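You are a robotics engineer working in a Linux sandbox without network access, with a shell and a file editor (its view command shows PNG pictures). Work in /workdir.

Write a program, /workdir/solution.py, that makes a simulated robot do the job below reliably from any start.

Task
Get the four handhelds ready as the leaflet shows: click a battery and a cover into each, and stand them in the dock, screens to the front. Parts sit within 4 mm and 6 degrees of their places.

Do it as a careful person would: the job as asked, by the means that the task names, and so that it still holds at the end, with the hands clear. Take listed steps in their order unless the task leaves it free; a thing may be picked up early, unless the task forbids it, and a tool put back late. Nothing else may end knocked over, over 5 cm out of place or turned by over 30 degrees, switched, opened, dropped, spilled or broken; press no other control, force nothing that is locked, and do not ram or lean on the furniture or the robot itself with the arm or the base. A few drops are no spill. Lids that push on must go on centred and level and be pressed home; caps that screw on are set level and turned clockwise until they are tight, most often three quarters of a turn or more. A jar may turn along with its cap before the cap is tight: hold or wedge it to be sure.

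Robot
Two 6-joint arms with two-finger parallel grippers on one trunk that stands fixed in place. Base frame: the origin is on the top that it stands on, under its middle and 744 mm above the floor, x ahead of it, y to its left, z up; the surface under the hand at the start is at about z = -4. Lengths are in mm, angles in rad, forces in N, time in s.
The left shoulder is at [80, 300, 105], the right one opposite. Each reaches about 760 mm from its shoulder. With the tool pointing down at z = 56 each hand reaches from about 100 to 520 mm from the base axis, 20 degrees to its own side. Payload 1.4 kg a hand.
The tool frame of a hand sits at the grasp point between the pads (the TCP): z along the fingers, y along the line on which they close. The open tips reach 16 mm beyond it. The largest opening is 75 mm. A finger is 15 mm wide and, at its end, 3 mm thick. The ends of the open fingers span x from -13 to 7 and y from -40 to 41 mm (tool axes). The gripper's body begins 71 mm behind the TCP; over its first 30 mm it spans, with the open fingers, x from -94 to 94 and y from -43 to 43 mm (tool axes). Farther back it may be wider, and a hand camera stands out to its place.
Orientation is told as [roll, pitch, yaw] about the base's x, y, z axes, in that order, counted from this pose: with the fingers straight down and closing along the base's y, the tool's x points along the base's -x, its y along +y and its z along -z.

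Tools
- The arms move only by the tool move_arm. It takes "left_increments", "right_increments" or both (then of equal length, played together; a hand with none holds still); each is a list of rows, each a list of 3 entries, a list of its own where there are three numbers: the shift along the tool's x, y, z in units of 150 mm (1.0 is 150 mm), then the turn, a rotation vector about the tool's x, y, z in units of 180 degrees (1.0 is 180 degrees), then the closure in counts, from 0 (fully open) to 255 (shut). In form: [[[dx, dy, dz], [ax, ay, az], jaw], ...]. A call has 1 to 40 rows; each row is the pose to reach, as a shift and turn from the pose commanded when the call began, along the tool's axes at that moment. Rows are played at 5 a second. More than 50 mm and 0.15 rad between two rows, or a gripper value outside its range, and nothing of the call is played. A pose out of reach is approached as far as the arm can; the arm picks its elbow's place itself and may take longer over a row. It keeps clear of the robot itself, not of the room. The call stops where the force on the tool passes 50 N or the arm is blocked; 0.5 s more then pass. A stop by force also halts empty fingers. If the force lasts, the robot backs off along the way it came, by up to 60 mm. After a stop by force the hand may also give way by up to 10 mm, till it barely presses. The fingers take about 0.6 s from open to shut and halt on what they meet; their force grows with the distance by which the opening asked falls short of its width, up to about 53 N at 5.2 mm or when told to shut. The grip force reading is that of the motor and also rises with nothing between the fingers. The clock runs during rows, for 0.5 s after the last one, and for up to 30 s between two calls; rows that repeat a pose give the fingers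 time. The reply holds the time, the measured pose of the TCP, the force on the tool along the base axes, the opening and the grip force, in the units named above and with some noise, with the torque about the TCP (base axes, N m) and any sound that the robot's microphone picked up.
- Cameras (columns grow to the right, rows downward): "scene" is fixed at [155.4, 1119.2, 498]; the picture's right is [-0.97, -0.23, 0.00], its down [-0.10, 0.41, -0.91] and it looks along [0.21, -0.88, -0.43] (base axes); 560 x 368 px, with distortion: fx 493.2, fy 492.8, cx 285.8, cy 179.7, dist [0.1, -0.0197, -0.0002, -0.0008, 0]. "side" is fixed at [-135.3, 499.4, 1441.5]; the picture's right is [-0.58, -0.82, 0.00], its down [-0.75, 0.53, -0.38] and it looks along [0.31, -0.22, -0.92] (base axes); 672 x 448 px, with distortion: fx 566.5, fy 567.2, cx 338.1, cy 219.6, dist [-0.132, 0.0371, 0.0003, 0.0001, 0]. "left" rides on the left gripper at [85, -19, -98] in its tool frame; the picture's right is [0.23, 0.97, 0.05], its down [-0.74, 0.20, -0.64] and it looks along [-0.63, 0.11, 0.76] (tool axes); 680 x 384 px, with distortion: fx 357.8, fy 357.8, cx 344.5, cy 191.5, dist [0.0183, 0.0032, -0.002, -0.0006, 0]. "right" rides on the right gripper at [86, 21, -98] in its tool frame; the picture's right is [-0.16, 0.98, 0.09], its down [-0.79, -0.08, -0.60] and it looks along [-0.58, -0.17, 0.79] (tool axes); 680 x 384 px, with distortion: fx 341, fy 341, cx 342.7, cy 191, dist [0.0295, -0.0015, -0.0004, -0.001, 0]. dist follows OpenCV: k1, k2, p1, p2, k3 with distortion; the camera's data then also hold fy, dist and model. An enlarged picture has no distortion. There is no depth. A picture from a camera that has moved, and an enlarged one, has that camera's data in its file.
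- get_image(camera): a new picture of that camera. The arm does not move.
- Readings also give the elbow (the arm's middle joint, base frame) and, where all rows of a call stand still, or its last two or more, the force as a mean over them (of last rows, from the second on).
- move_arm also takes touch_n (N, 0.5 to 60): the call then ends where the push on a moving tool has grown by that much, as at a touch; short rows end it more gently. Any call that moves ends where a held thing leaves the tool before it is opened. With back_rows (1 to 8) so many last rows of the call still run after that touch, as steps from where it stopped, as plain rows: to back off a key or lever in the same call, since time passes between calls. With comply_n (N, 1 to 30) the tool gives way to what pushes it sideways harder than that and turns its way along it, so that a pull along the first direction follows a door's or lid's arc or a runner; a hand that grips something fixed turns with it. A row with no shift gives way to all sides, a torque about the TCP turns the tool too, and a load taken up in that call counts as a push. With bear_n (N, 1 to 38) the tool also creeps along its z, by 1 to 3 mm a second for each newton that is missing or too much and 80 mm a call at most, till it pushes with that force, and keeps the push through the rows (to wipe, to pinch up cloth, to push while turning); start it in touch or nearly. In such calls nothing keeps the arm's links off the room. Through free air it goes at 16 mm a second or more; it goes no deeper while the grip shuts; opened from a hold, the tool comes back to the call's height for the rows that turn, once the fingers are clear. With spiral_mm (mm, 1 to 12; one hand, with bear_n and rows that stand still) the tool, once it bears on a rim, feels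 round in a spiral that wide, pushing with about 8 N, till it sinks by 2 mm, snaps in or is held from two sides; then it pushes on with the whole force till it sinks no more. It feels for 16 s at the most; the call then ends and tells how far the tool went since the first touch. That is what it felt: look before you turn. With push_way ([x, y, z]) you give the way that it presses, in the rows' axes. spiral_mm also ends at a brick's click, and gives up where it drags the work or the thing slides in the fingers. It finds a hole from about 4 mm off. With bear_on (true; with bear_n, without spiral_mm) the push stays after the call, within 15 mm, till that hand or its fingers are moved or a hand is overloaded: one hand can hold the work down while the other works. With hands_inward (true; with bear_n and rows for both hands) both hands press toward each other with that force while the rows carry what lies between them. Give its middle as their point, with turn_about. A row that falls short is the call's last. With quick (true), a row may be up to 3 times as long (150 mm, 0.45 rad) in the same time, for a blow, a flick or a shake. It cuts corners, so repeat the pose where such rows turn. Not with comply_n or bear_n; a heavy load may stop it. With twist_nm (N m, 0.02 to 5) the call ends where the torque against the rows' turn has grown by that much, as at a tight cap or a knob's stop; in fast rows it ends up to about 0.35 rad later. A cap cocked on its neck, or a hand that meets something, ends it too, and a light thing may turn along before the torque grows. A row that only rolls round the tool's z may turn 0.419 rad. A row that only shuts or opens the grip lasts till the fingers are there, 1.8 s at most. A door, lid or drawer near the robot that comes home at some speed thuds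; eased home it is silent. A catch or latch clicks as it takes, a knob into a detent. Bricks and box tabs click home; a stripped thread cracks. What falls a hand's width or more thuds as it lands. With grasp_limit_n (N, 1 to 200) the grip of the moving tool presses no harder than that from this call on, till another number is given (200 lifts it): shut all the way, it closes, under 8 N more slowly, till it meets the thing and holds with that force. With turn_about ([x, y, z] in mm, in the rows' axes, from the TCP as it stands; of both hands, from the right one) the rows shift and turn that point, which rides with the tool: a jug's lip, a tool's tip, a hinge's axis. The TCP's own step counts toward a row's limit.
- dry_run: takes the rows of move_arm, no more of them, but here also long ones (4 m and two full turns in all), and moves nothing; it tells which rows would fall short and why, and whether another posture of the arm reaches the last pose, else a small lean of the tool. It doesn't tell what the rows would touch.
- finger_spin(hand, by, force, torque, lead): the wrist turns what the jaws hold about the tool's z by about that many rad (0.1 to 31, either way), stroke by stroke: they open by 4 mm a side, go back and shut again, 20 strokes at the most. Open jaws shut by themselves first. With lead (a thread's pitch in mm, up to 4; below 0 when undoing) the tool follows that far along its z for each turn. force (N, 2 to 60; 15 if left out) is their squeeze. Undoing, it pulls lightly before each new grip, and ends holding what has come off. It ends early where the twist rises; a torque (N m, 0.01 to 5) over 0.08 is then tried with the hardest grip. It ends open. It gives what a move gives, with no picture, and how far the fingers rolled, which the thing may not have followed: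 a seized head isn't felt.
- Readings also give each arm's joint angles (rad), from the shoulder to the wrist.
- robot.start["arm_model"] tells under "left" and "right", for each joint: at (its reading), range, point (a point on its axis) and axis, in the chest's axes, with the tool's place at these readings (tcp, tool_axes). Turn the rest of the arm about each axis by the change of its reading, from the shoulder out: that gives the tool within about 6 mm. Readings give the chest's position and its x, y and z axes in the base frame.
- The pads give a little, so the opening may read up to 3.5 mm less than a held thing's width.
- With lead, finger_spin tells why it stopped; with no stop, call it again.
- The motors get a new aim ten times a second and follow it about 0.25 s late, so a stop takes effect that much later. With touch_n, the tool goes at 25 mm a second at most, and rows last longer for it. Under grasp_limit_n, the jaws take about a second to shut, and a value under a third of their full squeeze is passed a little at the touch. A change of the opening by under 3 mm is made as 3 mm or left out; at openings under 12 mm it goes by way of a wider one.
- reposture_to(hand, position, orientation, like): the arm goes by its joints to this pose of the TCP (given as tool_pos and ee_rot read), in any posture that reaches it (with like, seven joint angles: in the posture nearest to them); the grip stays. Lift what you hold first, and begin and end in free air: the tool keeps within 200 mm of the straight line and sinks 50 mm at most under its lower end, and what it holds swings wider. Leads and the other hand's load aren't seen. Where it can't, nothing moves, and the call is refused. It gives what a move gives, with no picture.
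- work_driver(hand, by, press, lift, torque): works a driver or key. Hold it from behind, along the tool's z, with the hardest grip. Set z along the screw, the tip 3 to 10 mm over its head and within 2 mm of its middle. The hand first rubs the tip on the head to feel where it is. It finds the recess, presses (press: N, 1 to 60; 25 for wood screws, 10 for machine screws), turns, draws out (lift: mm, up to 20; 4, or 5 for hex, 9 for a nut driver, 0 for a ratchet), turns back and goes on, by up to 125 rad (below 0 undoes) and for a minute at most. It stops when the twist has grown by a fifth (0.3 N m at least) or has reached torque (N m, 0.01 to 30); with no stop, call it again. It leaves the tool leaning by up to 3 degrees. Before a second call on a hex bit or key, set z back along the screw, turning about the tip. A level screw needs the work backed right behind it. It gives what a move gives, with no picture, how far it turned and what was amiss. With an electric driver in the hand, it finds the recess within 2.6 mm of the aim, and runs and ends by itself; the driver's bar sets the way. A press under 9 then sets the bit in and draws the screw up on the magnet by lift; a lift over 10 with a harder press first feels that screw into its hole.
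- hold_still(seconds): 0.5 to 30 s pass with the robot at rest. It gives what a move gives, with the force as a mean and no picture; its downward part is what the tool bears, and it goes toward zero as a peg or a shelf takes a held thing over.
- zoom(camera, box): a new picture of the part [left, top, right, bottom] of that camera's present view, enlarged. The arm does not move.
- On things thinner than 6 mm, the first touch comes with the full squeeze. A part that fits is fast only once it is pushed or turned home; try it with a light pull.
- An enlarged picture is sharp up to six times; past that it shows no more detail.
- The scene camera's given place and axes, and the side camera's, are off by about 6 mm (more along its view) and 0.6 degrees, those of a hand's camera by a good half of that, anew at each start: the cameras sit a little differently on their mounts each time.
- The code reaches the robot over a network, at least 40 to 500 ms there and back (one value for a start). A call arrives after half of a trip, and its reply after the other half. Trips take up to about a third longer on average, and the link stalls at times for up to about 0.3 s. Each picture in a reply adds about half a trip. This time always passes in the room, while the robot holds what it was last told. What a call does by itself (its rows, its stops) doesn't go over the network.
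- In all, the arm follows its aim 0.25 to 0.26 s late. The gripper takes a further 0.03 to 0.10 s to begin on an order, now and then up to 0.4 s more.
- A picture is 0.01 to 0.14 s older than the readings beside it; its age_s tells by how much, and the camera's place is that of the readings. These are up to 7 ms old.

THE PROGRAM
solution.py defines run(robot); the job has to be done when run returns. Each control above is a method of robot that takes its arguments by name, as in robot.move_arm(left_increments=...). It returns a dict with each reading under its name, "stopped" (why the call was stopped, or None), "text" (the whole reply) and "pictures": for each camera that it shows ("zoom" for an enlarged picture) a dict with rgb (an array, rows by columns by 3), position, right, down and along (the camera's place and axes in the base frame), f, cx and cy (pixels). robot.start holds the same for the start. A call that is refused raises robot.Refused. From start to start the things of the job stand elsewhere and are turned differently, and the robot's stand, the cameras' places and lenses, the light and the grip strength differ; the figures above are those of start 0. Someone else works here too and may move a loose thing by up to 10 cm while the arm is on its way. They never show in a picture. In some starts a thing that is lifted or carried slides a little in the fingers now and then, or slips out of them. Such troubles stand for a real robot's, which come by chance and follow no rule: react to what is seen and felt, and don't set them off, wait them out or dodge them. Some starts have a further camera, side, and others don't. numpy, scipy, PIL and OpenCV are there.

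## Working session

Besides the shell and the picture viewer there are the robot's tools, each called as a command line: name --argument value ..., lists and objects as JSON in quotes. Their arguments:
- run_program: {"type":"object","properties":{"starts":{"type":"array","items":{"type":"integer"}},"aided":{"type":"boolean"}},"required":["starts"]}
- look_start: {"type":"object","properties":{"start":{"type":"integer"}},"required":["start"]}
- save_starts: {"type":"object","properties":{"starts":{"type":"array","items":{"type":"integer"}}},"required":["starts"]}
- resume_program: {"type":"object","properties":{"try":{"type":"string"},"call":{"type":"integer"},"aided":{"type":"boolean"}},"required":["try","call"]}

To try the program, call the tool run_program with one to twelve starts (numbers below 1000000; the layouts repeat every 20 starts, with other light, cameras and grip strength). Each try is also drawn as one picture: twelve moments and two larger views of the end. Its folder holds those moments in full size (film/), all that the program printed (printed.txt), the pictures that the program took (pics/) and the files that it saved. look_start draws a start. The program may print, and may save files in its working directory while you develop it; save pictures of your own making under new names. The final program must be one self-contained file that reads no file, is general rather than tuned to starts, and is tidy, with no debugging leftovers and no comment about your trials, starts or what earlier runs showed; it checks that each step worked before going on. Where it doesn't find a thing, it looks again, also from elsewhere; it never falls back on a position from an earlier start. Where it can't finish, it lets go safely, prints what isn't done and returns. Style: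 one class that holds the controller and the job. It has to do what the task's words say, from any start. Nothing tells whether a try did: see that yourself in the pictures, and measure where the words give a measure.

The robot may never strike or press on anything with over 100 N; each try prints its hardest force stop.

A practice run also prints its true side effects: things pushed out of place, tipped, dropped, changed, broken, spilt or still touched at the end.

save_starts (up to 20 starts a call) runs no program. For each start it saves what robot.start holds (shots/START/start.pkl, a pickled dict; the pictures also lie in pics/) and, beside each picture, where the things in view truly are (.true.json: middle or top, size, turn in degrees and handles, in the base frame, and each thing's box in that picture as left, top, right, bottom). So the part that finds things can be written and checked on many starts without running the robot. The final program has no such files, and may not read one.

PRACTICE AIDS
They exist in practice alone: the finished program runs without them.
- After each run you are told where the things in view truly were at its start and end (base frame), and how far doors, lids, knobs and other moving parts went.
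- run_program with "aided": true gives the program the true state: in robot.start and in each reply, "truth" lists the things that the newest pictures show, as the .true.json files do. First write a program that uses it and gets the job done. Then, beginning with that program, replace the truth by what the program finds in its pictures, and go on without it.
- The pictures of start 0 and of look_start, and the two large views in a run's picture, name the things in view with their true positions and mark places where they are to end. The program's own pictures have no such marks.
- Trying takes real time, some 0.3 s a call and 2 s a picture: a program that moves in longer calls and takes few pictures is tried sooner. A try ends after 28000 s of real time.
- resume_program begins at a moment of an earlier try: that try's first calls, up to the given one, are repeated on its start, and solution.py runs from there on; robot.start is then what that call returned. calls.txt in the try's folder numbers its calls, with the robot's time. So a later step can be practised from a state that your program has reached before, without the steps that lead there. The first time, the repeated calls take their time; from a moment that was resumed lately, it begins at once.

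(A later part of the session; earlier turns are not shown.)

```bash
cd /workdir && sed -n 520,1130p solution.py
```

```text
# ---------------------------------------------------------------- pictures (poses in the camera's axes)

EDGE_NOISE = 0.7  # pixels
CLOSE, NEAR, WIDE, FAR = (2, 2), (4, 2, 2), (16, 8, 3, 2, 2), (24, 16, 8, 3, 2, 2)  # the reaches of a fit's rounds
SWARM = np.random.default_rng(0).normal(size=(100, 6)) * (np.arange(100) * 0.382 % 1)[:, None]


def camera_pose(picture):
    pose = shift(*picture["position"])
    axes = np.array([picture["right"], picture["down"], picture["along"]]).T
    pose[:3, :3] = Rotation.from_matrix(axes).as_matrix()
    return pose


def make_view(picture):
    """A picture without its distortion, and for each pixel the depth up to which nothing hides things."""
    f, centre = picture["f"], np.array([picture["cx"], picture["cy"]])
    rgb = picture["rgb"].astype(np.float32)
    free = np.full(rgb.shape[:2], 2000, np.float32)
    if picture.get("dist") is not None:
        lens, ideal = (np.array([[f, 0, centre[0]], [0, fy, centre[1]], [0, 0, 1]]) for fy in (picture["fy"], f))
        maps = cv2.initUndistortRectifyMap(lens, np.array(picture["dist"], float), None, ideal,
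                                           free.shape[::-1], cv2.CV_32FC1)
        rgb = cv2.remap(rgb, *maps, cv2.INTER_CUBIC, borderMode=cv2.BORDER_REPLICATE)
        free = cv2.remap(free, *maps, cv2.INTER_NEAREST)
    smooth = cv2.GaussianBlur(rgb, (0, 0), 0.7)
    colour = np.dstack([rgb, 100 * np.ptp(smooth, axis=2) / (np.abs(smooth).max(2) + 25)])
    return SimpleNamespace(f=f, centre=centre, colour=colour, free=cv2.erode(free, np.ones((5, 5)), borderValue=0))


def project(view, points):
    return view.centre + view.f * points[..., :2] / np.maximum(points[..., 2:], 1.0)


def shows(view, points):
    """Which points fall on a free part of the picture."""
    u, v = np.rint(project(view, points)).astype(int).T
    height, width = view.free.shape
    ok = (points[:, 2] > 20) & (u >= 0) & (u < width) & (v >= 0) & (v < height)
    ok[ok] = view.free[v[ok], u[ok]] > points[ok, 2]
    return ok


def leave_out(view, points, margin):
    """Leave out the part of the picture that a convex body covers."""
    points = points[points[:, 2] > 10]
    if len(points) > 2:
        hull = cv2.convexHull(np.rint(project(view, points)).astype(np.int32))
        cv2.fillConvexPoly(view.free, hull, 0)
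        cv2.polylines(view.free, [hull], True, 0, 2 * margin)


def laid_on(view, plane, half, cell):
    """The picture laid onto a plane (rows along its y), and which cells of it are in view."""
    x, y = np.meshgrid(*(np.arange(-int(h / cell), int(h / cell) + 1) * cell for h in half))
    points = apply(plane, np.c_[x.ravel(), y.ravel(), np.zeros(x.size)])
    steep = np.abs(points @ plane[:3, 2]) > 0.33 * np.linalg.norm(points, axis=1)
    pixels = project(view, points).reshape(*x.shape, 2).astype(np.float32)
    smooth = cv2.GaussianBlur(view.colour, (0, 0), 0.5 * cell)
    return cv2.remap(smooth, pixels, None, cv2.INTER_LINEAR), (shows(view, points) & steep).reshape(x.shape)


def candidates(view, pattern, plane, count):
    """The likeliest poses of a pattern on a plane, by masked correlation over all its turns."""
    cell, grid = pattern.cell, [fft.next_fast_len(700 // pattern.cell, real=True)] * 2
    colour, seen = laid_on(view, plane, (335, 335), cell)
    value, middle = colour @ pattern.tint * seen, len(seen) // 2 - pattern.half
    picture = fft.rfft2(np.array([seen, value, value * value], np.float32), grid)[[0, 0, 0, 1, 2, 1]]
    best, yaws = np.zeros(grid, np.float32), np.zeros(grid)
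    for yaw, grids in pattern.grids.items():
        spectra = fft.rfft2(grids, grid).conj()
        n, t, tt, v, vv, tv = fft.irfft2(picture * spectra[[0, 1, 2, 0, 0, 1]], grid)
        n = np.maximum(n, 1)
        energy = np.maximum(tt - t * t / n, 0.02 * n) * np.maximum(vv - v * v / n, 60 * n)
        score = (tv - t * v / n) / np.sqrt(energy) * np.clip(2 * n / spectra[0, 0, 0].real - 0.5, 0, 1)
        yaws[score > best] = yaw
        best = np.maximum(best, score)
    found = []
    while len(found) < count and best.max() > 0.45:
        row, column = (int(i) for i in np.unravel_index(best.argmax(), grid))
        found.append(plane @ lying((column - middle) * cell, (row - middle) * cell, 0, yaws[row, column]))
        cv2.circle(best, (column, row), int(30 / cell), 0, -1)
    return found


def edges_in(view, shape, pose, blocks=()):
    """The shape's edge points in view: index, place, pixel, normal to the inside and weight."""
    index, point, inward, weight = facing(shape, inverse(pose)[:3, 3])
    point = apply(pose, point)
    ok = shows(view, point)
    if ok.any():
        ok &= ~hidden(np.zeros(3), point, blocks, 1.0)
    index, point, inward, weight = index[ok], point[ok], inward[ok], weight[ok]
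    pixel = project(view, point)
    along = project(view, point + 0.1 * shape.along[index] @ pose[:3, :3].T) - pixel
    normal = along[:, ::-1] * (1, -1) / (np.linalg.norm(along, axis=1)[:, None] + 1e-12)
    inward = project(view, point + 0.1 * inward @ pose[:3, :3].T) - pixel
    normal *= np.sign((normal * inward).sum(1))[:, None]
    spacing = np.linalg.norm(along, axis=1) * 10 * shape.step
    return index, point, pixel, normal, weight * np.minimum(1, spacing / 5)


def match_edges(view, tint, pixel, normal, reach):
    """For each edge point, how far along its normal the picture has its strongest such edges, and how strong."""
    steps = np.arange(-2 * reach - 4, 2 * reach + 5) / 2
    line = pixel[:, None] + steps[:, None] * normal[:, None]
    side = 1.2 * normal[:, None, ::-1] * (1, -1)
    colour = sum(cv2.remap(view.colour, (line + k * side).astype(np.float32), None, cv2.INTER_LINEAR,
                           borderMode=cv2.BORDER_REPLICATE) for k in (-1, 0, 1)) / 3
    slope = ndimage.correlate1d(np.einsum("ijk,ik->ij", colour, tint), [-0.3, -0.45, 0, 0.45, 0.3], axis=1)
    before, here, after = slope[:, 2:-4], slope[:, 3:-3], slope[:, 4:-2]
    strength = np.maximum(here, 0) * (here >= before) * (here > after)
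    offset = steps[3:-3] + np.clip(0.25 * (before - after) / np.minimum(before - 2 * here + after, -1e-6), -0.25, 0.25)
    best = np.arange(len(pixel)), np.argsort(-strength, axis=1)[:, :2 + reach // 5].T
    return offset[best], strength[best]


def fit_shape(view, shape, guess, doubt, reaches, blocks=()):
    """Fit a shape to the picture's edges, from a guess that is good to the spread `doubt`. Each round
    lets a swarm of starts settle on the edges within its reach (pixels), and goes on from the best.

    Gives the pose, its covariance, the amount of edges in view, the amount found (support),
    their ratio (score) and the points found."""
    pose, prior = guess, np.diag(1 / doubt ** 2)
    for reach in reaches:
        index, point, pixel, normal, weight = edges_in(view, shape, pose, blocks)
        if len(index) < 12:
            return SimpleNamespace(pose=guess, amount=0.0, support=0.0, score=0.0)
        offset, strength = match_edges(view, shape.tint[index], pixel, normal, reach)
        trust = np.clip((strength - 1.5) / 4, 0, 1)
        worth = trust * (strength + 10) / (strength + 14)
        pull = view.f / point[:, 2:] * np.c_[normal, -(normal * point[:, :2] / point[:, 2:]).sum(1)]
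        rows = np.c_[pull @ pose[:3, :3], np.cross(point - pose[:3, 3], pull) @ pose[:3, :3]]
        back, steps = between(pose, guess), SWARM[:1 if reach < 3 else 4 * reach] * doubt
        steps *= min(1.0, 1.3 * reach / np.linalg.norm(rows * doubt, axis=1).mean())
        for width in np.geomspace(max(1.0, 0.3 * reach), 0.7, 3 + min(reach // 2, 4)):
            miss = offset - (steps @ rows.T)[:, None]
            share = worth / (1 + (miss / width) ** 2) ** 2
            share *= weight / np.maximum(share.sum(1, keepdims=True), 1) / EDGE_NOISE ** 2
            information = rows.T @ (share.sum(1)[:, :, None] * rows) + prior
            steps = np.linalg.solve(information, ((share * offset).sum(1) @ rows + prior @ back)[:, :, None])[:, :, 0]
        miss = offset - (steps @ rows.T)[:, None]
        best = ((worth * np.exp(-miss ** 2)).max(1) @ weight - 0.5 * (((steps - back) / doubt) ** 2).sum(1)).argmax()
        pose = pose @ nudge(steps[best])
    support = weight * (trust * (np.abs(miss[best]) < 1) * (strength > 0.6 * strength[0])).max(0)
    return SimpleNamespace(pose=pose, noise=np.linalg.inv(information[best]), points=point[support > 0.9 * weight],
                           amount=weight.sum(), support=support.sum(), score=support.sum() / weight.sum())


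def merit(fit):
    return fit.score * fit.support ** 0.3


def explained(view, fit):
    """Whether a fit has found little but the edges of the things that have been found before."""
    if fit.support < 5:
        return True
    known = (cdist(project(view, fit.points), project(view, view.points)) < 4).any(1)
    return known.sum() >= 0.6 * len(known)


# ---------------------------------------------------------------- the controller and the job

PLAY = math.radians(0.12)  # by how much a joint strays from its steady error
MODEL_NOISE = np.diag(spread((0.15, 0.15, 0.3), 0.15) ** 2)
JOSTLE = spread((3, 3, 0), (0, 0, 2))  # by how much a handheld may slide when it is worked on
HOVER = shift(z=48)
TOUCH = 11  # N: more than the joints' friction shows in free air
CHART_MIDDLE, CHART_HALF, CHART_CELL = (230, 0), (181, 301), 3
FOOTPRINT = np.array(list(itertools.product(np.linspace(-1, 1, 11), np.linspace(-1, 1, 17), [0])))
# The ways in which a thing can swing and slide between the pads.
SLIPS = [turn(y=16 * a) @ shift(18 * x, 0, 18 * z) for a, x, z in itertools.product((-1, 0, 1), repeat=3)]

# Postures of the left arm (the right one mirrors them): the wrist's bearing, radius and height, pitch, tilt, roll.
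REST = (20, 190, 300, 0, 0, 0)
SURVEY = [(-25, 220, 306, 0, 0, 0), (-68, 230, 306, 0, 0, 0), (-55, 300, 306, 0, 0, 55), (-35, 400, 290, -8, 0, 35),
          (-30, 300, 356, -30, 0, 0), (-35, 340, 290, 0, 20, -60), (0, 250, 270, 0, 0, 80), (25, 180, 296, 0, 0, 0),
          (-10, 170, 296, 0, 0, 0)]
# Views of these points cover the table.
TOUR = [(250, 100), (140, 0), (280, -120), (280, -260), (420, -50), (420, 180), (280, 300), (260, 430)]


class Job:
    """The belief about the arms and the things, the moves of the arms, and the steps of the job."""

    def __init__(self, robot):
        self.robot = robot
        self.unknowns, self.cov, self.things = [], np.zeros((0, 0)), []
        self.size = self.unknown(np.array([0.97]), [0.04])
        self.floor = self.unknown(np.zeros(1), [10.0])
        self.hands = [self.make_hand("left", 1), self.make_hand("right", -1)]
        self.random = np.random.default_rng(0)
        self.fences = [np.array([[1.0, 0.0, -600.0]])] * 2
        self.stages, self.last_seen, self.calibrated = list(STAGES), None, False
        self.roughness, self.vacated, self.lost = 60, [], []
        self.clicks, self.askew = 0, None
        self.failures, self.moves = [], 0  # since the job last got ahead
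        self.note(robot.start)

    def make_hand(self, name, side):
        start = self.robot.start
        arm = make_arm(start["arm_model"][name], np.array(start["chest position"]))
        hand = SimpleNamespace(name=name, side=side, arm=arm, jaw=0, q=SQUARE, aim=ORIGIN, retreat=None)
        hand.base = self.unknown(arm.foot, spread((10, 4, 3), (0.4, 1, 0.6)))
        hand.bias = self.unknown(np.zeros(6), np.radians([0.1, 0.7, 0.7, 3, 3, 3]))
        hand.play = self.unknown(np.zeros(6), [PLAY] * 6)
        hand.flange = self.unknown(ORIGIN, spread((1, 0.5, 2), 0.15))
        mount = inverse(self.reading(start, hand)) @ camera_pose(start["pictures"][name])
        hand.camera = self.unknown(mount, spread((2.5, 2.5, 4), 0.25), holder=hand)
        return hand

    # ------------------------------------------------------------ what is known

    def unknown(self, value, doubt, **fields):
        """Add a pose or a vector to the filter."""
        slot = slice(len(self.cov), len(self.cov) + len(doubt))
        self.cov = linalg.block_diag(self.cov, np.diag(np.square(doubt)))
        self.unknowns.append(SimpleNamespace(slot=slot, value=value, **fields))
        return self.unknowns[-1]

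    def loosen(self, unknown, doubt, keep=1.0):
        """Add doubt to an unknown, of whose ties to the others the share `keep` stays."""
        self.cov[unknown.slot] *= keep
        self.cov[:, unknown.slot] *= keep
        self.cov[unknown.slot, unknown.slot] += np.diag(np.square(doubt))

    def observe(self, rows, miss, noise, gate=np.inf):
        """Take in a measurement, unless it is less likely than the gate allows."""
        link = self.cov @ rows.T
        weight = np.linalg.inv(rows @ link + noise)
        if miss @ weight @ miss > gate:
            return False
        step = link @ weight @ miss
        self.cov -= link @ weight @ link.T
        self.cov = (self.cov + self.cov.T) / 2
        for unknown in self.unknowns:
            change = step[unknown.slot]
            unknown.value = unknown.value @ nudge(change) if unknown.value.ndim == 2 else unknown.value + change
        return True

    @staticmethod
    def reading(reply, hand):
        pose = shift(*reply[hand.name + "_tool_pos"])
        pose[:3, :3] = Rotation.from_euler("xyz", reply[hand.name + "_ee_rot"]).as_matrix()
        return pose @ DOWN

    def note(self, reply):
        """Take in the readings of a reply."""
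        self.reply = reply
        for hand in self.hands:
            q = joints_of(hand.arm, inverse(hand.arm.foot) @ self.reading(reply, hand))
            keep = math.exp(-3 * np.linalg.norm(q - hand.q))
            hand.play.value = hand.play.value * keep
            hand.q, hand.opening, hand.force = q, reply[hand.name + "_opening"], np.array(reply[hand.name + "_force"])
            strain = max(0.0, np.linalg.norm(hand.force) - 6) / 12
            self.loosen(hand.play, [PLAY * (math.sqrt(1 - keep ** 2) + strain)] * 6, keep)

    @property
    def scale(self):
        return self.size.value[0]

    def other(self, hand):
        return self.hands[hand is self.hands[0]]

    def load(self, hand):
        return next((thing for thing in self.things if thing.holder is hand), None)

    def of_kind(self, *kinds):
        return [thing for thing in self.things if thing.kind in kinds]

    @staticmethod
    def tool(hand):
        """Where the tool truly is."""
        return hand.base.value @ chain(hand.arm, hand.q + hand.bias.value + hand.play.value)[0] @ hand.flange.value

    @staticmethod
    def joints(hand, pose):
        """What the joints read when the tool truly is at a pose."""
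        q = joints_of(hand.arm, inverse(hand.base.value) @ pose @ inverse(hand.flange.value))
        return q - hand.bias.value - hand.play.value

    def where(self, body):
        return self.tool(body.holder) @ body.value if body.holder else body.value

    def motion(self, body):
        """How a thing or a camera moves in the room with each of the unknowns."""
< truncated lines 287-370 >
...moved."""
        def agrees():
            miss = between(self.as_seen(view, self.where(thing)), fit.pose)
            return self.observe(self.sight(view, thing), miss, fit.noise + MODEL_NOISE, 35)

        if thing.fresh or not agrees():
            if not sure:
                return
            self.put(thing, self.in_room(view, fit.pose), thing.holder, spread(100, 30))
            agrees()
            if not thing.holder:
                self.settle(thing)
        thing.fresh, thing.sightings = False, thing.sightings + 1
        view.found.append(thing)
        view.points = np.concatenate([view.points, fit.points])

    def convincing(self, view, kind, fit):
        """Whether a fit proves a thing at a new place: it is good and sharp, hides no edges that have been
        found, and has the thing rest on the table or on other things."""
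        if fit.score < kind.scores[1] or fit.support < kind.support:
            return False
        behind = hidden(np.zeros(3), view.points, [(fit.pose @ frame, half) for frame, half in kind.shape.blocks], -2)
        if (np.diag(fit.noise) > spread(2.5, 2.5) ** 2).any() or behind.sum() > 10:
            return False
        pose, leeway = self.in_room(view, fit.pose), 8 if self.calibrated else 35
        body = np.concatenate([apply(self.on(pose, frame), LATTICE * half * self.scale) for frame, half in kind.solids])
        height = body[:, 2].min() - self.floor.value[0] + 2
        borne = any(distances(body, frame, half).min() < 5 for frame, half in self.solids(
            thing for thing in self.things + self.lost if thing.kind is not kind or thing in view.found))
        if kind is DOCK:
            return abs(height) < leeway and lean(pose) < leeway / 3
        sunk = height < -leeway or inside(pose[:3, 3], self.solids(self.of_kind(DOCK), 2))
        return not sunk and (height < leeway or borne)

    def refit(self, view, thing):
        """Fit a known thing near its place, and farther off where that isn't good. Things mostly slide along
        the pads or the top that bears them, and are taken to have moved in other ways only on good evidence."""
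        shape, guess = thing.kind.shape, self.as_seen(view, self.where(thing))
        screens = self.screens(view, [other for other in self.things if other not in [thing, *view.missed]])
        rows, normal, free = self.sight(view, thing), np.abs(thing.value[1 if thing.holder else 2, :3]), spread(8, 4)
        sliding = spread(4.5 - 4 * normal, 0.8 + 3 * normal)
        likely = np.clip(2 * np.sqrt(np.diag(rows @ self.cov @ rows.T)), sliding, free)
        best = fit_shape(view, shape, guess, likely, CLOSE if thing.holder is view.hand else NEAR, screens)
        if thing.holder is view.hand:
            guess = self.as_seen(view, self.tool(view.hand) @ squared(thing.value))
        for doubt, margin in ((likely, 1.1), (free, 1.2 if thing.fresh else 1.9)):
            if best.score * margin < 1:
                fit = fit_shape(view, shape, guess, doubt, FAR, screens)
                rise = np.abs(between(guess, fit.pose)[:3]) @ normal
                if fit.score > thing.kind.scores[0] - 0.1 and merit(fit) > (margin + rise / 50) * merit(best):
                    best = fit
        if thing.holder and thing.kind is CLOSED and best.score < CLOSED.scores[0] and best.amount > CLOSED.support:
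            for slip in SLIPS:
                guess = self.as_seen(view, self.tool(thing.holder) @ slip @ squared(thing.value))
                fit = fit_shape(view, shape, guess, free, FAR, screens)
                if fit.score > CLOSED.scores[1] and fit.support > max(CLOSED.support, best.support):
                    best = fit
        return self.recount(view, thing, best, screens) if thing.kind is DOCK else best

    def recount(self, view, dock, fit, screens):
        """The dock looks much the same one pocket along: believe it there when the views so far speak for that."""
        steps = ORIGIN, shift(PITCH), shift(-PITCH)
        fits = [fit] + [fit_shape(view, DOCK.shape, fit.pose @ step, spread(2, 1), NEAR, screens) for step in steps[1:]]
        evidence = np.array([fit.support - 0.45 * fit.amount for fit in fits])
        dock.leads = np.maximum(dock.leads + evidence - evidence[0], -200)
        best = (dock.leads - (0, 10, 10)).argmax()
        if best:
            self.put(dock, self.on(dock.value, steps[best]), None, spread(10, 3))
            dock.leads = 0
        return fits[best]

    def track(self, view):
        """Measure the known things in a view, from the top down, and list those that should show but don't."""
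        view.found, view.missed, view.hunches, view.points = [], [], [], np.zeros((0, 3))
        for thing in sorted(self.things, key=lambda thing: -self.where(thing)[2, 3]):
            kind = thing.kind
            if shows(view, apply(self.as_seen(view, self.where(thing)), kind.shape.point)).mean() < 0.15:
                continue
            fit = self.refit(view, thing)
            score = 0 if explained(view, fit) else (fit.support - 5) / fit.amount
            if score > kind.scores[0] - 0.1:
                loose = thing.holder or thing.fresh
                self.absorb(view, thing, fit, score > kind.scores[0] if loose else self.convincing(view, kind, fit))
            elif score < kind.scores[0] - 0.2 and fit.amount > kind.support and not thing.holder:
                view.missed.append(thing)
        return view

    def look(self, hand):
        return self.track(self.photograph(hand))

    def scan(self, view, fallen=False):
        """Search a view for things that are new or not where they were, or also for those that may have fallen."""
        for thing in view.missed:
            self.miss(thing)
        for thing in self.lost:
            self.examine(view, [(thing.kind, self.as_seen(view, thing.value))])
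        sought = [DOCK, *(stage.part for stage in self.stages)]
        sought += [self.stages[0].before, self.stages[0].after] if self.stages else [CLOSED]
        searches = SEARCHES[any(thing.kind is DOCK for thing in view.found):] + (FALLEN if fallen else [])
        for pattern, heights, count, options in searches:
            options = [(kind, pose) for kind, pose in options if kind in sought]
            for height in heights if options else ():
                plane = shift(*self.tool(view.hand)[:2, 3], self.floor.value[0] + height * self.scale)
                for spot in candidates(view, pattern, self.as_seen(view, plane), count):
                    self.examine(view, [(kind, spot @ pose) for kind, pose in options])
        for pocket in () if self.stages else self.pockets():
            self.examine(view, [(CLOSED, self.as_seen(view, pocket))])

    def examine(self, view, guesses):
        """Believe in the best of some guesses if it convinces, and no longer in the things whose place it takes."""
        screens = self.screens(view, [thing for thing in self.things if thing.holder or thing in view.found])
        kind, fit = max(((kind, fit_shape(view, kind.shape, guess, spread(12, (4, 4, 8)), WIDE, screens))
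                         for kind, guess in guesses), key=lambda option: merit(option[1]))
        if 0.45 < fit.score < 0.9:
            fit = max(fit, fit_shape(view, kind.shape, fit.pose, spread(10, 10), FAR, screens), key=merit)
        if explained(view, fit):
            return
        if self.convincing(view, kind, fit):
            thing = self.new_thing(kind, self.in_room(view, fit.pose))
            for old in self.things:
                if not old.holder and old not in view.found and (
                        old.kind is DOCK if kind is DOCK else inside(old.value[:3, 3], self.solids([thing], 3))):
                    self.forget(old)
            self.things.append(thing)
            self.absorb(view, thing, fit, True)
        elif fit.score > 0.7 and fit.support > 14:
            view.hunches.append(fit)

    def forget(self, thing):
        self.things = [other for other in self.things if other is not thing]

    def miss(self, thing):
        """Count a thing as lost. The arms keep clear of its last place until all things are found again."""
        self.last_seen = self.where(thing)[:3, 3]
        self.forget(thing)
        if not thing.holder:
            self.lost.append(thing)

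    def survey(self):
        """Look over the table with both hands. A first pass through the pictures learns the arms' errors,
        and a second one, which starts from these, the things' places."""
        count, prior, views = len(self.unknowns), self.cov.copy(), []
        for hand, posture in itertools.product(self.hands, SURVEY):
            with contextlib.suppress(RuntimeError):
                self.travel(hand, self.posed(hand, posture))
            views.append(self.photograph(hand))
        for self.calibrated in (False, True):
            self.unknowns, self.cov, self.things, self.lost = self.unknowns[:count], prior.copy(), [], []
            for view in views:
                self.note(view.reply)
                self.absorb_fingers(view)
                self.scan(self.track(view))
        for view in views:
            self.note(view.reply)
            self.chart(view)
        for kinds in (HANDHELDS, [BATTERY], [COVER]):
            for thing in sorted(self.of_kind(*kinds), key=lambda thing: -thing.sightings)[4:]:
                self.forget(thing)
        anchor = sum(np.eye(len(self.cov))[hand.base.slot] for hand in self.hands)[[0, 1, 2, 5]]
        self.observe(anchor, np.zeros(4), 0.0)  # no picture tells where the whole scene is, so keep it from drifting
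        self.last_seen = None
        self.fences = [self.outline((*HANDHELDS, BATTERY, COVER), 420), self.outline((*HANDHELDS, COVER, DOCK), 200)]

    def outline(self, kinds, width):
        """The half planes that bound the table between the robot and some kinds of things."""
        corners = [apply(frame, LATTICE * half)[:, :2] for frame, half in self.solids(self.of_kind(*kinds))]
        return ConvexHull(np.concatenate(corners + [rectangle(-100, 200, -420, width)])).equations

    def chart(self, view):
        """Note how plain the table looks between the arms: things can be set down where it shows no edges."""
        plane = self.as_seen(view, shift(*CHART_MIDDLE, self.floor.value[0] - 4))
        colour, seen = laid_on(view, plane, np.divide(CHART_HALF, self.scale), CHART_CELL / self.scale)
        steps = ndimage.morphological_gradient(cv2.blur(colour, (2, 2)), (3, 3, 1)).max(2)
        self.roughness = np.minimum(self.roughness, np.where(ndimage.binary_erosion(seen), steps, 60))

    def rough(self, pose, half):
        """The strongest edge that the table shows under a thing."""
        points = apply(pose, FOOTPRINT * (half * self.scale + 10))[:, :2]
        cells = (points - CHART_MIDDLE)[:, ::-1] / CHART_CELL + np.array(self.roughness.shape) // 2
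        return np.sort(ndimage.map_coordinates(self.roughness, cells.T, order=0, cval=60))[-5:].mean()

    # ------------------------------------------------------------ keeping clear

    def balls(self, hand, q, opening, load=None):
        """Balls (x, y, z, radius) that fill a hand's load, the hand, and its arm down to the shoulder."""
        pose, points, axes = chain(hand.arm, q + hand.bias.value + hand.play.value)
        balls = [np.c_[apply(self.on(load.value, frame), LATTICE * half * self.scale), np.zeros(len(LATTICE))]
                 for frame, half in (load.kind.solids if load else ())]
        balls = np.concatenate(balls + [on_finger(FINGER_BALLS, 1, opening), on_finger(FINGER_BALLS, -1, opening),
                                        PALM_BALLS, [[*apply(hand.camera.value, (0, 0, -12)), 32]]])
        balls[:, :3] = apply(pose @ hand.flange.value, balls[:, :3])
        links = np.concatenate([[points[4] + 24 * axes[4]], LINKS @ points])
        balls = np.concatenate([balls, np.c_[links, np.full(len(links), 39.0)]])
        balls[:, :3] = apply(hand.base.value, balls[:, :3])
        return balls

    def surroundings(self, hand, but=(), alone=False):
        """What a hand has to keep clear of; `alone` leaves out the other arm."""
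        boxes = self.solids(thing for thing in self.things + self.lost if thing.holder is not hand and thing not in but)
        boxes += FIXTURES + [(shift(z=self.floor.value[0] - 104), (2000, 2000, 100))]
        other = self.other(hand)
        return SimpleNamespace(backs=np.array([inverse(frame)[:3] for frame, _ in boxes]),
                               halves=np.array([half for _, half in boxes])[:, :, None],
                               arm=self.balls(other, other.q, other.opening)[-1 if alone else 0:])

    def clearance(self, balls, around):
        """How far an arm's balls stay from the things, from the arms, and inside the known part of the room."""
        centres, radii = balls[:, :3], balls[:, 3]
        beyond = np.abs(around.backs[:, :, :3] @ centres.T + around.backs[:, :, 3:]) - around.halves
        things = np.linalg.norm(np.maximum(beyond, 0), axis=1) + np.minimum(beyond.max(1), 0) - radii
        trays, dock = ((centres[:, :2] @ fence[:, :2].T + fence[:, 2]).max(1) for fence in self.fences)
        return np.array([things[:, :-3].min(), min(apart(balls, around.arm), apart(balls[:-len(LINKS)], balls[-3:])),
                         (np.maximum(35 + 0.36 * centres[:, 2] - trays, 20 - dock) - radii).min()])

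    def effort(self, hand, pose, opening, around):
        """How awkward a pose is for an arm; infinite where it can't be taken."""
        q = self.joints(hand, pose)
        spare = slack(hand.arm, q)
        if spare < 3:
            return np.inf
        things, arms, fence = self.clearance(self.balls(hand, q, opening), around)
        if things < -1.5 or arms < 8:
            return np.inf
        return 25 / spare + 6 / (things + 2) + 30 / arms + max(0.0, -fence) / 1.5 + self.misgiving(hand, pose)

    def misgiving(self, hand, pose):
        """The extra effort of poses like those that a hand has just failed at, so that others get their turn."""
        return sum(25 * math.exp(-max(gap(pose, aims[hand.name])) / 25) for aims in self.failures)

    def descend(self, cost, middle, reach):
        """The least cost and its place within a box, by ever narrower random draws around the best ones so far."""
        def draw(centres, share):
            places = centres + share * self.random.uniform(np.negative(reach), reach, centres.shape)
            places = np.clip(places, np.subtract(middle, reach), np.add(middle, reach))
            return [(cost(place), place) for place in places]

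        best = draw(np.tile(middle, (350, 1)), 1.0)
        for share, count in ((0.5, 12), (0.35, 10), (0.25, 6), (0.2, 4), (0.15, 3), (0.1, 2), (0.05, 1)):
            best = sorted(best, key=lambda option: option[0])[:count]
            best += draw(np.tile([place for _, place in best], (60 // count, 1)), share)
        return min(best, key=lambda option: option[0])
```

```bash
cd /workdir && sed -n 1130,1460p solution.py
```

```text
    def route(self, hand, goal, onward):
        """Poses that lead to a goal: the straight way through the postures, or else a detour. The robot's own
        check has to let the tool through them, and on to some further poses."""
        around, load = self.surroundings(hand), self.load(hand)
        opening = max(hand.opening, 75 - hand.jaw / 3.4)

        def margins(pose):
            q = self.joints(hand, pose)
            return np.append(self.clearance(self.balls(hand, q, opening, load), around), slack(hand.arm, q))

        ends = self.tool(hand), goal
        needed = np.minimum((16, 25, 0, 1), np.minimum(*map(margins, ends)) - (2, 3, 5, 1))
        a, b = (posture_of(hand.arm, inverse(hand.arm.foot) @ pose) for pose in ends)
        refusals = 0
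        for attempt in range(600):
            width = min(1.0, attempt / 150 + refusals / 4) * np.array([0.3, 70, 50, 0.3, 0.3, 0.3])
            bend = (self.random.normal(size=6) + (0.3 * hand.side, -0.7, 1, -0.3, 0, 0)) * width
            shares = np.sort(self.random.uniform(size=(2, 6 if attempt > 200 else 1)), axis=0)
            poses = self.arc(hand, [a, *(a + (b - a) * shares + bend)[:2 * attempt], b])
            if all((margins(pose) >= needed).all() for pose in poses[1::2] + poses[::2]):
                rows = self.rows(hand, self.steps(hand, poses[::-1 - len(poses) // 36][::-1] + list(onward)))
                if "short" not in self.robot.dry_run(**rows)["text"]:
                    return poses
                refusals += 1
                if refusals > 7:
                    break
        raise RuntimeError(f"the {hand.name} arm has no free way")

    # ------------------------------------------------------------ moving

    @staticmethod
    def posed(hand, posture):
        """The pose of one of the listed postures."""
        mirror = math.radians(hand.side)
        return hand.arm.foot @ pose_of(hand.arm, np.multiply(posture, (mirror, 1, 1, abs(mirror), mirror, mirror)))

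    @staticmethod
    def arc(hand, postures):
        """Poses along a chain of postures, near enough to each other for rows."""
        poses = []
        for a, b in zip(postures, postures[1:]):
            probe = [pose_of(hand.arm, posture) for posture in np.linspace(a, b, 5)]
            count = 1 + int(4 * np.max([np.divide(gap(p, q), (30, 7)) for p, q in zip(probe, probe[1:])]))
            poses += [hand.arm.foot @ pose_of(hand.arm, posture) for posture in np.linspace(a, b, count + 1)[1:]]
        return poses

    def steps(self, hand, poses):
        """The nudges of the commanded pose that lead the tool through true poses; turns go on past half a circle."""
        here = chain(hand.arm, hand.q)[0]
        steps = [between(here, chain(hand.arm, self.joints(hand, pose))[0]) for pose in poses]
        for last, step in zip(steps, steps[1:]):
            if np.linalg.norm(step[3:] - last[3:]) > np.pi:
                step[3:] *= 1 - 2 * np.pi / np.linalg.norm(step[3:])
        return steps

    @staticmethod
    def rows(hand, steps):
        rows = [[(step[:3] / 150).tolist(), (step[3:] / np.pi).tolist(), hand.jaw] for step in steps]
        return {hand.name + "_increments": rows}

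    def command(self, hand, steps, **options):
        """Play nudges of the commanded pose as rows; gives why the call was stopped, or None."""
        self.note(self.robot.move_arm(**self.rows(hand, steps), **options))
        self.clicks += any(sound in self.reply["text"] for sound in ("snap", "click"))
        for thing in self.things:
            if thing.holder and thing.holder.opening < thing.holder.width - 5:
                self.lose(thing, "slipped out of the fingers")
        return self.reply["stopped"]

    def follow(self, hand, poses):
        """Lead the tool through true poses."""
        for k in range(0, len(poses), 40):
            if self.command(hand, self.steps(hand, poses[k:k + 40])):
                raise RuntimeError(f"the {hand.name} arm was stopped: {self.reply['stopped']}")

    def line(self, hand, goal, step=12.0):
        """Move the tool straight to a pose, in rows of `step` mm."""
        here = self.tool(hand)
        way, (mm, degrees) = between(here, goal), gap(here, goal)
        count = 1 + int(max(mm / step, degrees / 4))
        self.follow(hand, [here @ nudge(way * (k + 1) / count) for k in range(count)])

    def reach(self, hand, goal, within=1.0, step=12.0):
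        """Move straight to a pose, and correct what the soft joints leave of the way, unless the hand touches."""
        for _ in range(3):
            if np.abs(between(goal, self.tool(hand)) * (1, 1, 0.7, 100, 100, 60)).max() < within:
                break
            self.line(hand, goal, step)
            if gap(goal, self.tool(hand))[0] > 12 or np.linalg.norm(hand.force) > 1.5 * TOUCH:
                raise RuntimeError(f"the {hand.name} hand was held up")
            if np.linalg.norm(hand.force) > TOUCH:
                break

    def travel(self, hand, goal, *onward):
        """Take a free way to a goal from which the tool is to go on to further poses."""
        hand.aim = (*onward, goal)[0]
        if max(gap(self.tool(hand), goal)) > 4:
            poses, hand.retreat = self.route(hand, goal, onward), None
            self.follow(hand, poses)
        hand.retreat = goal

    def park(self, hand):
        if gap(self.tool(hand), self.posed(hand, REST))[0] > 15:
            self.travel(hand, self.posed(hand, REST))

    @staticmethod
    def ask_opening(hand, opening):
        """Have the next rows open the fingers this wide."""
        hand.jaw = int(np.clip(255 - 3.4 * opening, 0, 255))

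    def set_opening(self, hand, opening, **options):
        self.ask_opening(hand, opening)
        self.command(hand, np.zeros((2, 6)), **options)

    # ------------------------------------------------------------ taking and leaving things

    def lose(self, thing, why):
        """Count a thing as lost, and break off the step."""
        self.miss(thing)
        raise RuntimeError(f"a {thing.kind.name} {why}")

    def confirm(self, hand, *things):
        """Measure things again, and break off the step if one has gone or moved. Gives those that lie unseen."""
        before = [self.where(thing) for thing in things]
        view = self.look(hand)
        if view.missed or any(thing not in view.found for thing in things):
            self.scan(view)
        for thing, pose in zip(things, before):
            if thing not in self.things or gap(pose, self.where(thing))[0] > 12:
                raise RuntimeError(f"a {thing.kind.name} is no longer at its place")
        return [thing for thing in things if thing not in view.found and not thing.holder]

    def hover(self, hand, things, place, *onward):
        """Go to the place from which the tool is to work on some things, and see them, if need be from beside it."""
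        self.park(self.other(hand))
        for aside in (0, 55, -55):
            self.travel(hand, shift(z=abs(aside) / 3) @ place @ shift(y=aside), *onward)
            unseen = self.confirm(hand, *things)
            if not unseen:
                return self.travel(hand, place, *onward) if aside else None
        return self.lose(unseen[0], "can't be seen at its place")

    def on(self, pose, frame):
        """Where a frame of a model is on a thing at a pose."""
        return pose @ scaled(frame, self.scale)

    def at(self, pose, grasp):
        """Where the tool is in a grasp of a thing at a pose."""
        return self.on(pose, grasp.frame) @ grasp.hold

    def efforts(self, poses, grasps, but=(), room=3.0):
        """The efforts to come down on poses of a thing, by pose, hand and grasp."""
        table = np.empty((len(poses), 2, len(grasps)))
        for h, hand in enumerate(self.hands):
            around = self.surroundings(hand, but, alone=True)
            for (p, pose), (g, grasp) in itertools.product(enumerate(poses), enumerate(grasps)):
                tool = self.at(pose, grasp)
                table[p, h, g] = np.inf if slack(hand.arm, self.joints(hand, HOVER @ tool)) < 2 else (
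                    grasp.price + self.effort(hand, tool, grasp.width * self.scale + 2 * room, around))
        return table

    def wide_enough(self, hand, tool, width, thing):
        """An opening that leaves the fingers as much room towards a thing as towards its neighbours."""
        around, q = self.surroundings(hand, [thing], alone=True), self.joints(hand, tool)
        rooms = (2.5,) if self.misgiving(hand, tool) > 5 else (2.5, 3.5, 5)
        return width + 2 * max(rooms, key=lambda room: min(
            room, self.clearance(self.balls(hand, q, width + 2 * room), around)[0] + 1) + room / 100)

    def grip(self, hand, thing, grasp):
        """Shut the fingers, and check by their opening that they have the thing."""
        width = grasp.width * self.scale
        self.set_opening(hand, 0, grasp_limit_n=200 if thing.kind in HANDHELDS else 35)
        if not width - 4.5 < hand.opening < width + 2.5:
            self.set_opening(hand, width + 8)
            raise RuntimeError(f"the fingers missed a {thing.kind.name}")
        hand.width, hand.grasp = width, SimpleNamespace(frame=ORIGIN, price=0.0, width=grasp.width)
        held = squared(inverse(self.tool(hand)) @ self.where(thing))
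        across = np.abs(held[1, :3])
        self.put(thing, self.tool(hand) @ held, hand, spread(1.5 - 1.3 * across, 0.4 + 1.1 * across))

    def release(self, hand, thing):
        opening = self.wide_enough(hand, self.tool(hand), hand.width, thing)
        self.put(thing, self.where(thing), None, spread(2, 2))
        thing.fresh, thing.wedged = True, False
        self.set_opening(hand, opening)

    def lies_flat(self, thing):
        return lean(self.where(thing)) < 2 and self.where(thing)[2, 3] < self.floor.value[0] + thing.kind.half[2] + 3

    def pick(self, hand, thing, grasp):
        self.ask_opening(hand, self.wide_enough(hand, self.at(thing.value, grasp), grasp.width * self.scale, thing))
        self.hover(hand, [thing], HOVER @ self.at(thing.value, grasp), self.at(thing.value, grasp))
        self.reach(hand, shift(z=23 if thing.kind in HANDHELDS else 15) @ self.at(thing.value, grasp), 1.2)
        self.confirm(hand, thing)
        self.reach(hand, self.at(thing.value, grasp), 1.2)
        if self.lies_flat(thing):
            self.vacated.append((thing.kind, self.on(thing.value, shift(z=-thing.kind.half[2]))))
        self.grip(hand, thing, grasp)
        for host in self.of_kind(EMPTY, LOADED):
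            if gap(host.value, self.where(thing))[0] < 25:
                self.try_lift(thing, host)
        self.line(hand, HOVER @ self.tool(hand))

    def try_lift(self, part, host):
        """Lift a part a little off a handheld, and put it back if the handheld comes along."""
        hand, place, rest = part.holder, self.tool(part.holder), host.value
        self.line(hand, shift(z=14) @ place, 5)
        if host not in self.look(hand).found or not self.lies_flat(host):
            self.line(hand, place, 5)
            self.release(hand, part)
            self.put(host, rest, None, spread(2, 2))
            part.wedged = host.fresh = True
            self.line(hand, shift(z=30) @ self.tool(hand))
            self.confirm(hand, part, host)
            raise RuntimeError(f"a {part.kind.name} is wedged in its seat")

    def free_spots(self, kind):
        """Poses in which a thing can be laid down: plain places near where both hands reach well, and places
        that things of its kind were taken from."""
        boxes = self.solids(thing for thing in self.things + self.lost if not thing.holder) + FIXTURES
        places = [lying(x, y, self.floor.value[0] - 3.5, yaw)
                  for x, y, yaw in itertools.product(range(70, 380, 12), range(-210, 211, 30), range(0, 180, 30))]
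        prices = [max(self.rough(place, kind.half), 12) + gap(shift(140), place)[0] / 10 for place in places]
        chosen = []
        for most, group in ((20, [places[k] for k in np.argsort(prices)[:400] if prices[k] < 50]),
                            (25, [place for other, place in self.vacated if other is kind])):
            for place in group:
                body = apply(place, (LATTICE + (0, 0, 1)) * kind.half)
                if len(chosen) < most and all(np.greater(gap(place, other), (25, 1)).any() for other in chosen) and all(
                        distances(body, frame, half).min() > 10 for frame, half in boxes):
                    chosen.append(place)
        heights = kind.half[2], max(frame[2, 3] + half[2] for frame, half in kind.solids)
        return [self.on(place, lying(0, 0, height, yaw) @ face)
                for place in chosen for yaw in (0, 180) for face, height in zip(FACES, heights)]

    def lay_down(self, thing, spot):
        """Leave a held thing at a free spot, and see that it lies there."""
        hand = thing.holder
        self.hover(hand, [thing], HOVER @ spot @ inverse(thing.value), spot @ inverse(thing.value))
        self.reach(hand, shift(z=8) @ spot @ inverse(thing.value), 2.0)
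        self.line(hand, shift(z=-1) @ spot @ inverse(thing.value), 4)
        self.release(hand, thing)
        self.line(hand, HOVER @ self.tool(hand))
        self.confirm(hand, thing)

    def meeting(self, thing, grasp):
        """A pose of a held thing at which the other hand can take it with a grasp, or None."""
        hands = thing.holder, self.other(thing.holder)
        arounds = [self.surroundings(hand, [thing], alone=True) for hand in hands]
        back = inverse(scaled(grasp.frame, self.scale))

        def framed(place):
            return shift(*place[:3]) @ turn(x=90 * hands[0].side) @ turn(*place[3:5]) @ turn(z=place[5])

        def cost(place):
            frame = framed(place)
            tools = frame @ back @ inverse(thing.value), frame @ grasp.hold
            joints = [(h, self.joints(hands[h], shift(*frame[:3, 2] * away) @ tools[h]))
                      for h, away in ((0, 0), (1, 0), (0, -50), (1, 50))]
            spare = min(slack(hands[h].arm, q) for h, q in joints)
            if spare < 6:
                return 1000 - spare
            balls = [self.balls(hands[h], q, 75, self.load(hands[h])) for h, q in joints]
            room = np.min([self.clearance(some, arounds[h]) for some, (h, _) in zip(balls, joints)], axis=0)
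            room = min(*(room - (20, 15, 0)), 5 * (apart(balls[0][-len(balls[1]):], balls[1]) - 7))
            if room < 0:
                return 500 - room
            return 200 / spare + 60 / (room + 10) + place[2] / 25 + sum(map(self.misgiving, hands, tools))

        value, place = self.descend(cost, (290, 0, 190, 0, 0, 0), (120, 160, 90, 45, 45, 180))
        return framed(place) @ back if value < 400 else None

    def hand_over(self, thing, pose, grasp):
        """Pass a thing to the other hand, which takes it from the opposite side."""
        giver = thing.holder
        taker = self.other(giver)
        away = shift(*(self.on(pose, grasp.frame)[:3, 2] * 50))
        self.park(taker)
        self.travel(giver, pose @ inverse(thing.value))
        self.look(giver)
        self.ask_opening(taker, 75)
        self.travel(taker, away @ self.at(self.where(thing), grasp), self.at(self.where(thing), grasp))
        for share in (0.55, 0):
            self.look(taker)
            self.reach(taker, scaled(away, share) @ self.at(self.where(thing), grasp), 1.2)
        self.grip(taker, thing, grasp)
        taker.retreat, giver.retreat = None, inverse(away) @ self.tool(giver)
        self.set_opening(giver, 75)
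        self.line(giver, giver.retreat)
        self.look(giver)
        self.look(taker)
        self.park(giver)

    def deliver(self, things, goals):
        """Do the next move towards one of the things at each goal: a pick, a last move, a pass to the other
        hand, which turns the grasp over, or a rest on the table, after which either hand can grasp anew.
        A thing that has fallen on its side is first let go aslant on the table, so that it comes to lie flat."""
        things = sorted(things, key=lambda thing: (not thing.holder, sideways(thing.value)))
        kind, holder = things[0].kind, things[0].holder
        grasps, spots = kind.grasps, self.free_spots(kind)
        if sideways(things[0].value):
            goals, grasps, lift = [], kind.side_grasps, shift(z=kind.half @ (0.7, 0, -0.3))
            spots = [lift @ spot @ turn(y=slant) for spot in sorted(spots, key=lean) for slant in (45, -45)]
        new = np.zeros(len(grasps))
        if holder:
            holder.grasp.hold, grasps, new = inverse(things[0].value), grasps + [holder.grasp], np.append(new, np.inf)
        picking = self.efforts([self.where(thing) for thing in things], grasps) + new
        laying = self.efforts(spots, grasps) + 0.03 * np.arange(len(spots))[:, None, None]
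        if holder:
            picking[0] = np.inf
            picking[0, int(holder.side < 0), -1] = -1000
        if not goals:
            spot, h, g = least(laying + picking[0])
            return self.lay_down(things[0], spots[spot]) if holder else self.pick(self.hands[h], things[0], grasps[g])
        ending = np.array([self.efforts(goal.poses, grasps, goal.hosts) for goal in goals])
        onward, sides = ending.min(1), [(grasp.frame @ grasp.hold)[2, 2] for grasp in grasps]
        for _ in range(4):
            passing = (onward + new)[:, ::-1, None] + np.where(np.outer(sides, sides) < 0, 40, np.inf)
            resting = laying + (laying + onward[:, None] + new).min((2, 3), keepdims=True) + 20
            onward = np.min([onward, passing.min(3), resting.min(1, initial=np.inf)], axis=0)
        total = picking[:, None] + onward
        pairs = zip(*linear_sum_assignment(np.minimum(total.min((2, 3)), 500)))
        t, k = min(pairs, key=lambda pair: total[pair].min() + 100 * self.lies_flat(things[pair[0]]))
        if holder and total[t, k].min() > 0:
            return self.deliver(things, [])
        h, g = least(total[t, k])
        if not holder:
            return self.pick(self.hands[h], things[t], grasps[g])
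        if ending[k, :, h, g].min() < total[t, k, h, g] + 1001:
            return goals[k].finish(things[t], ending[k, :, h, g].argmin())
```

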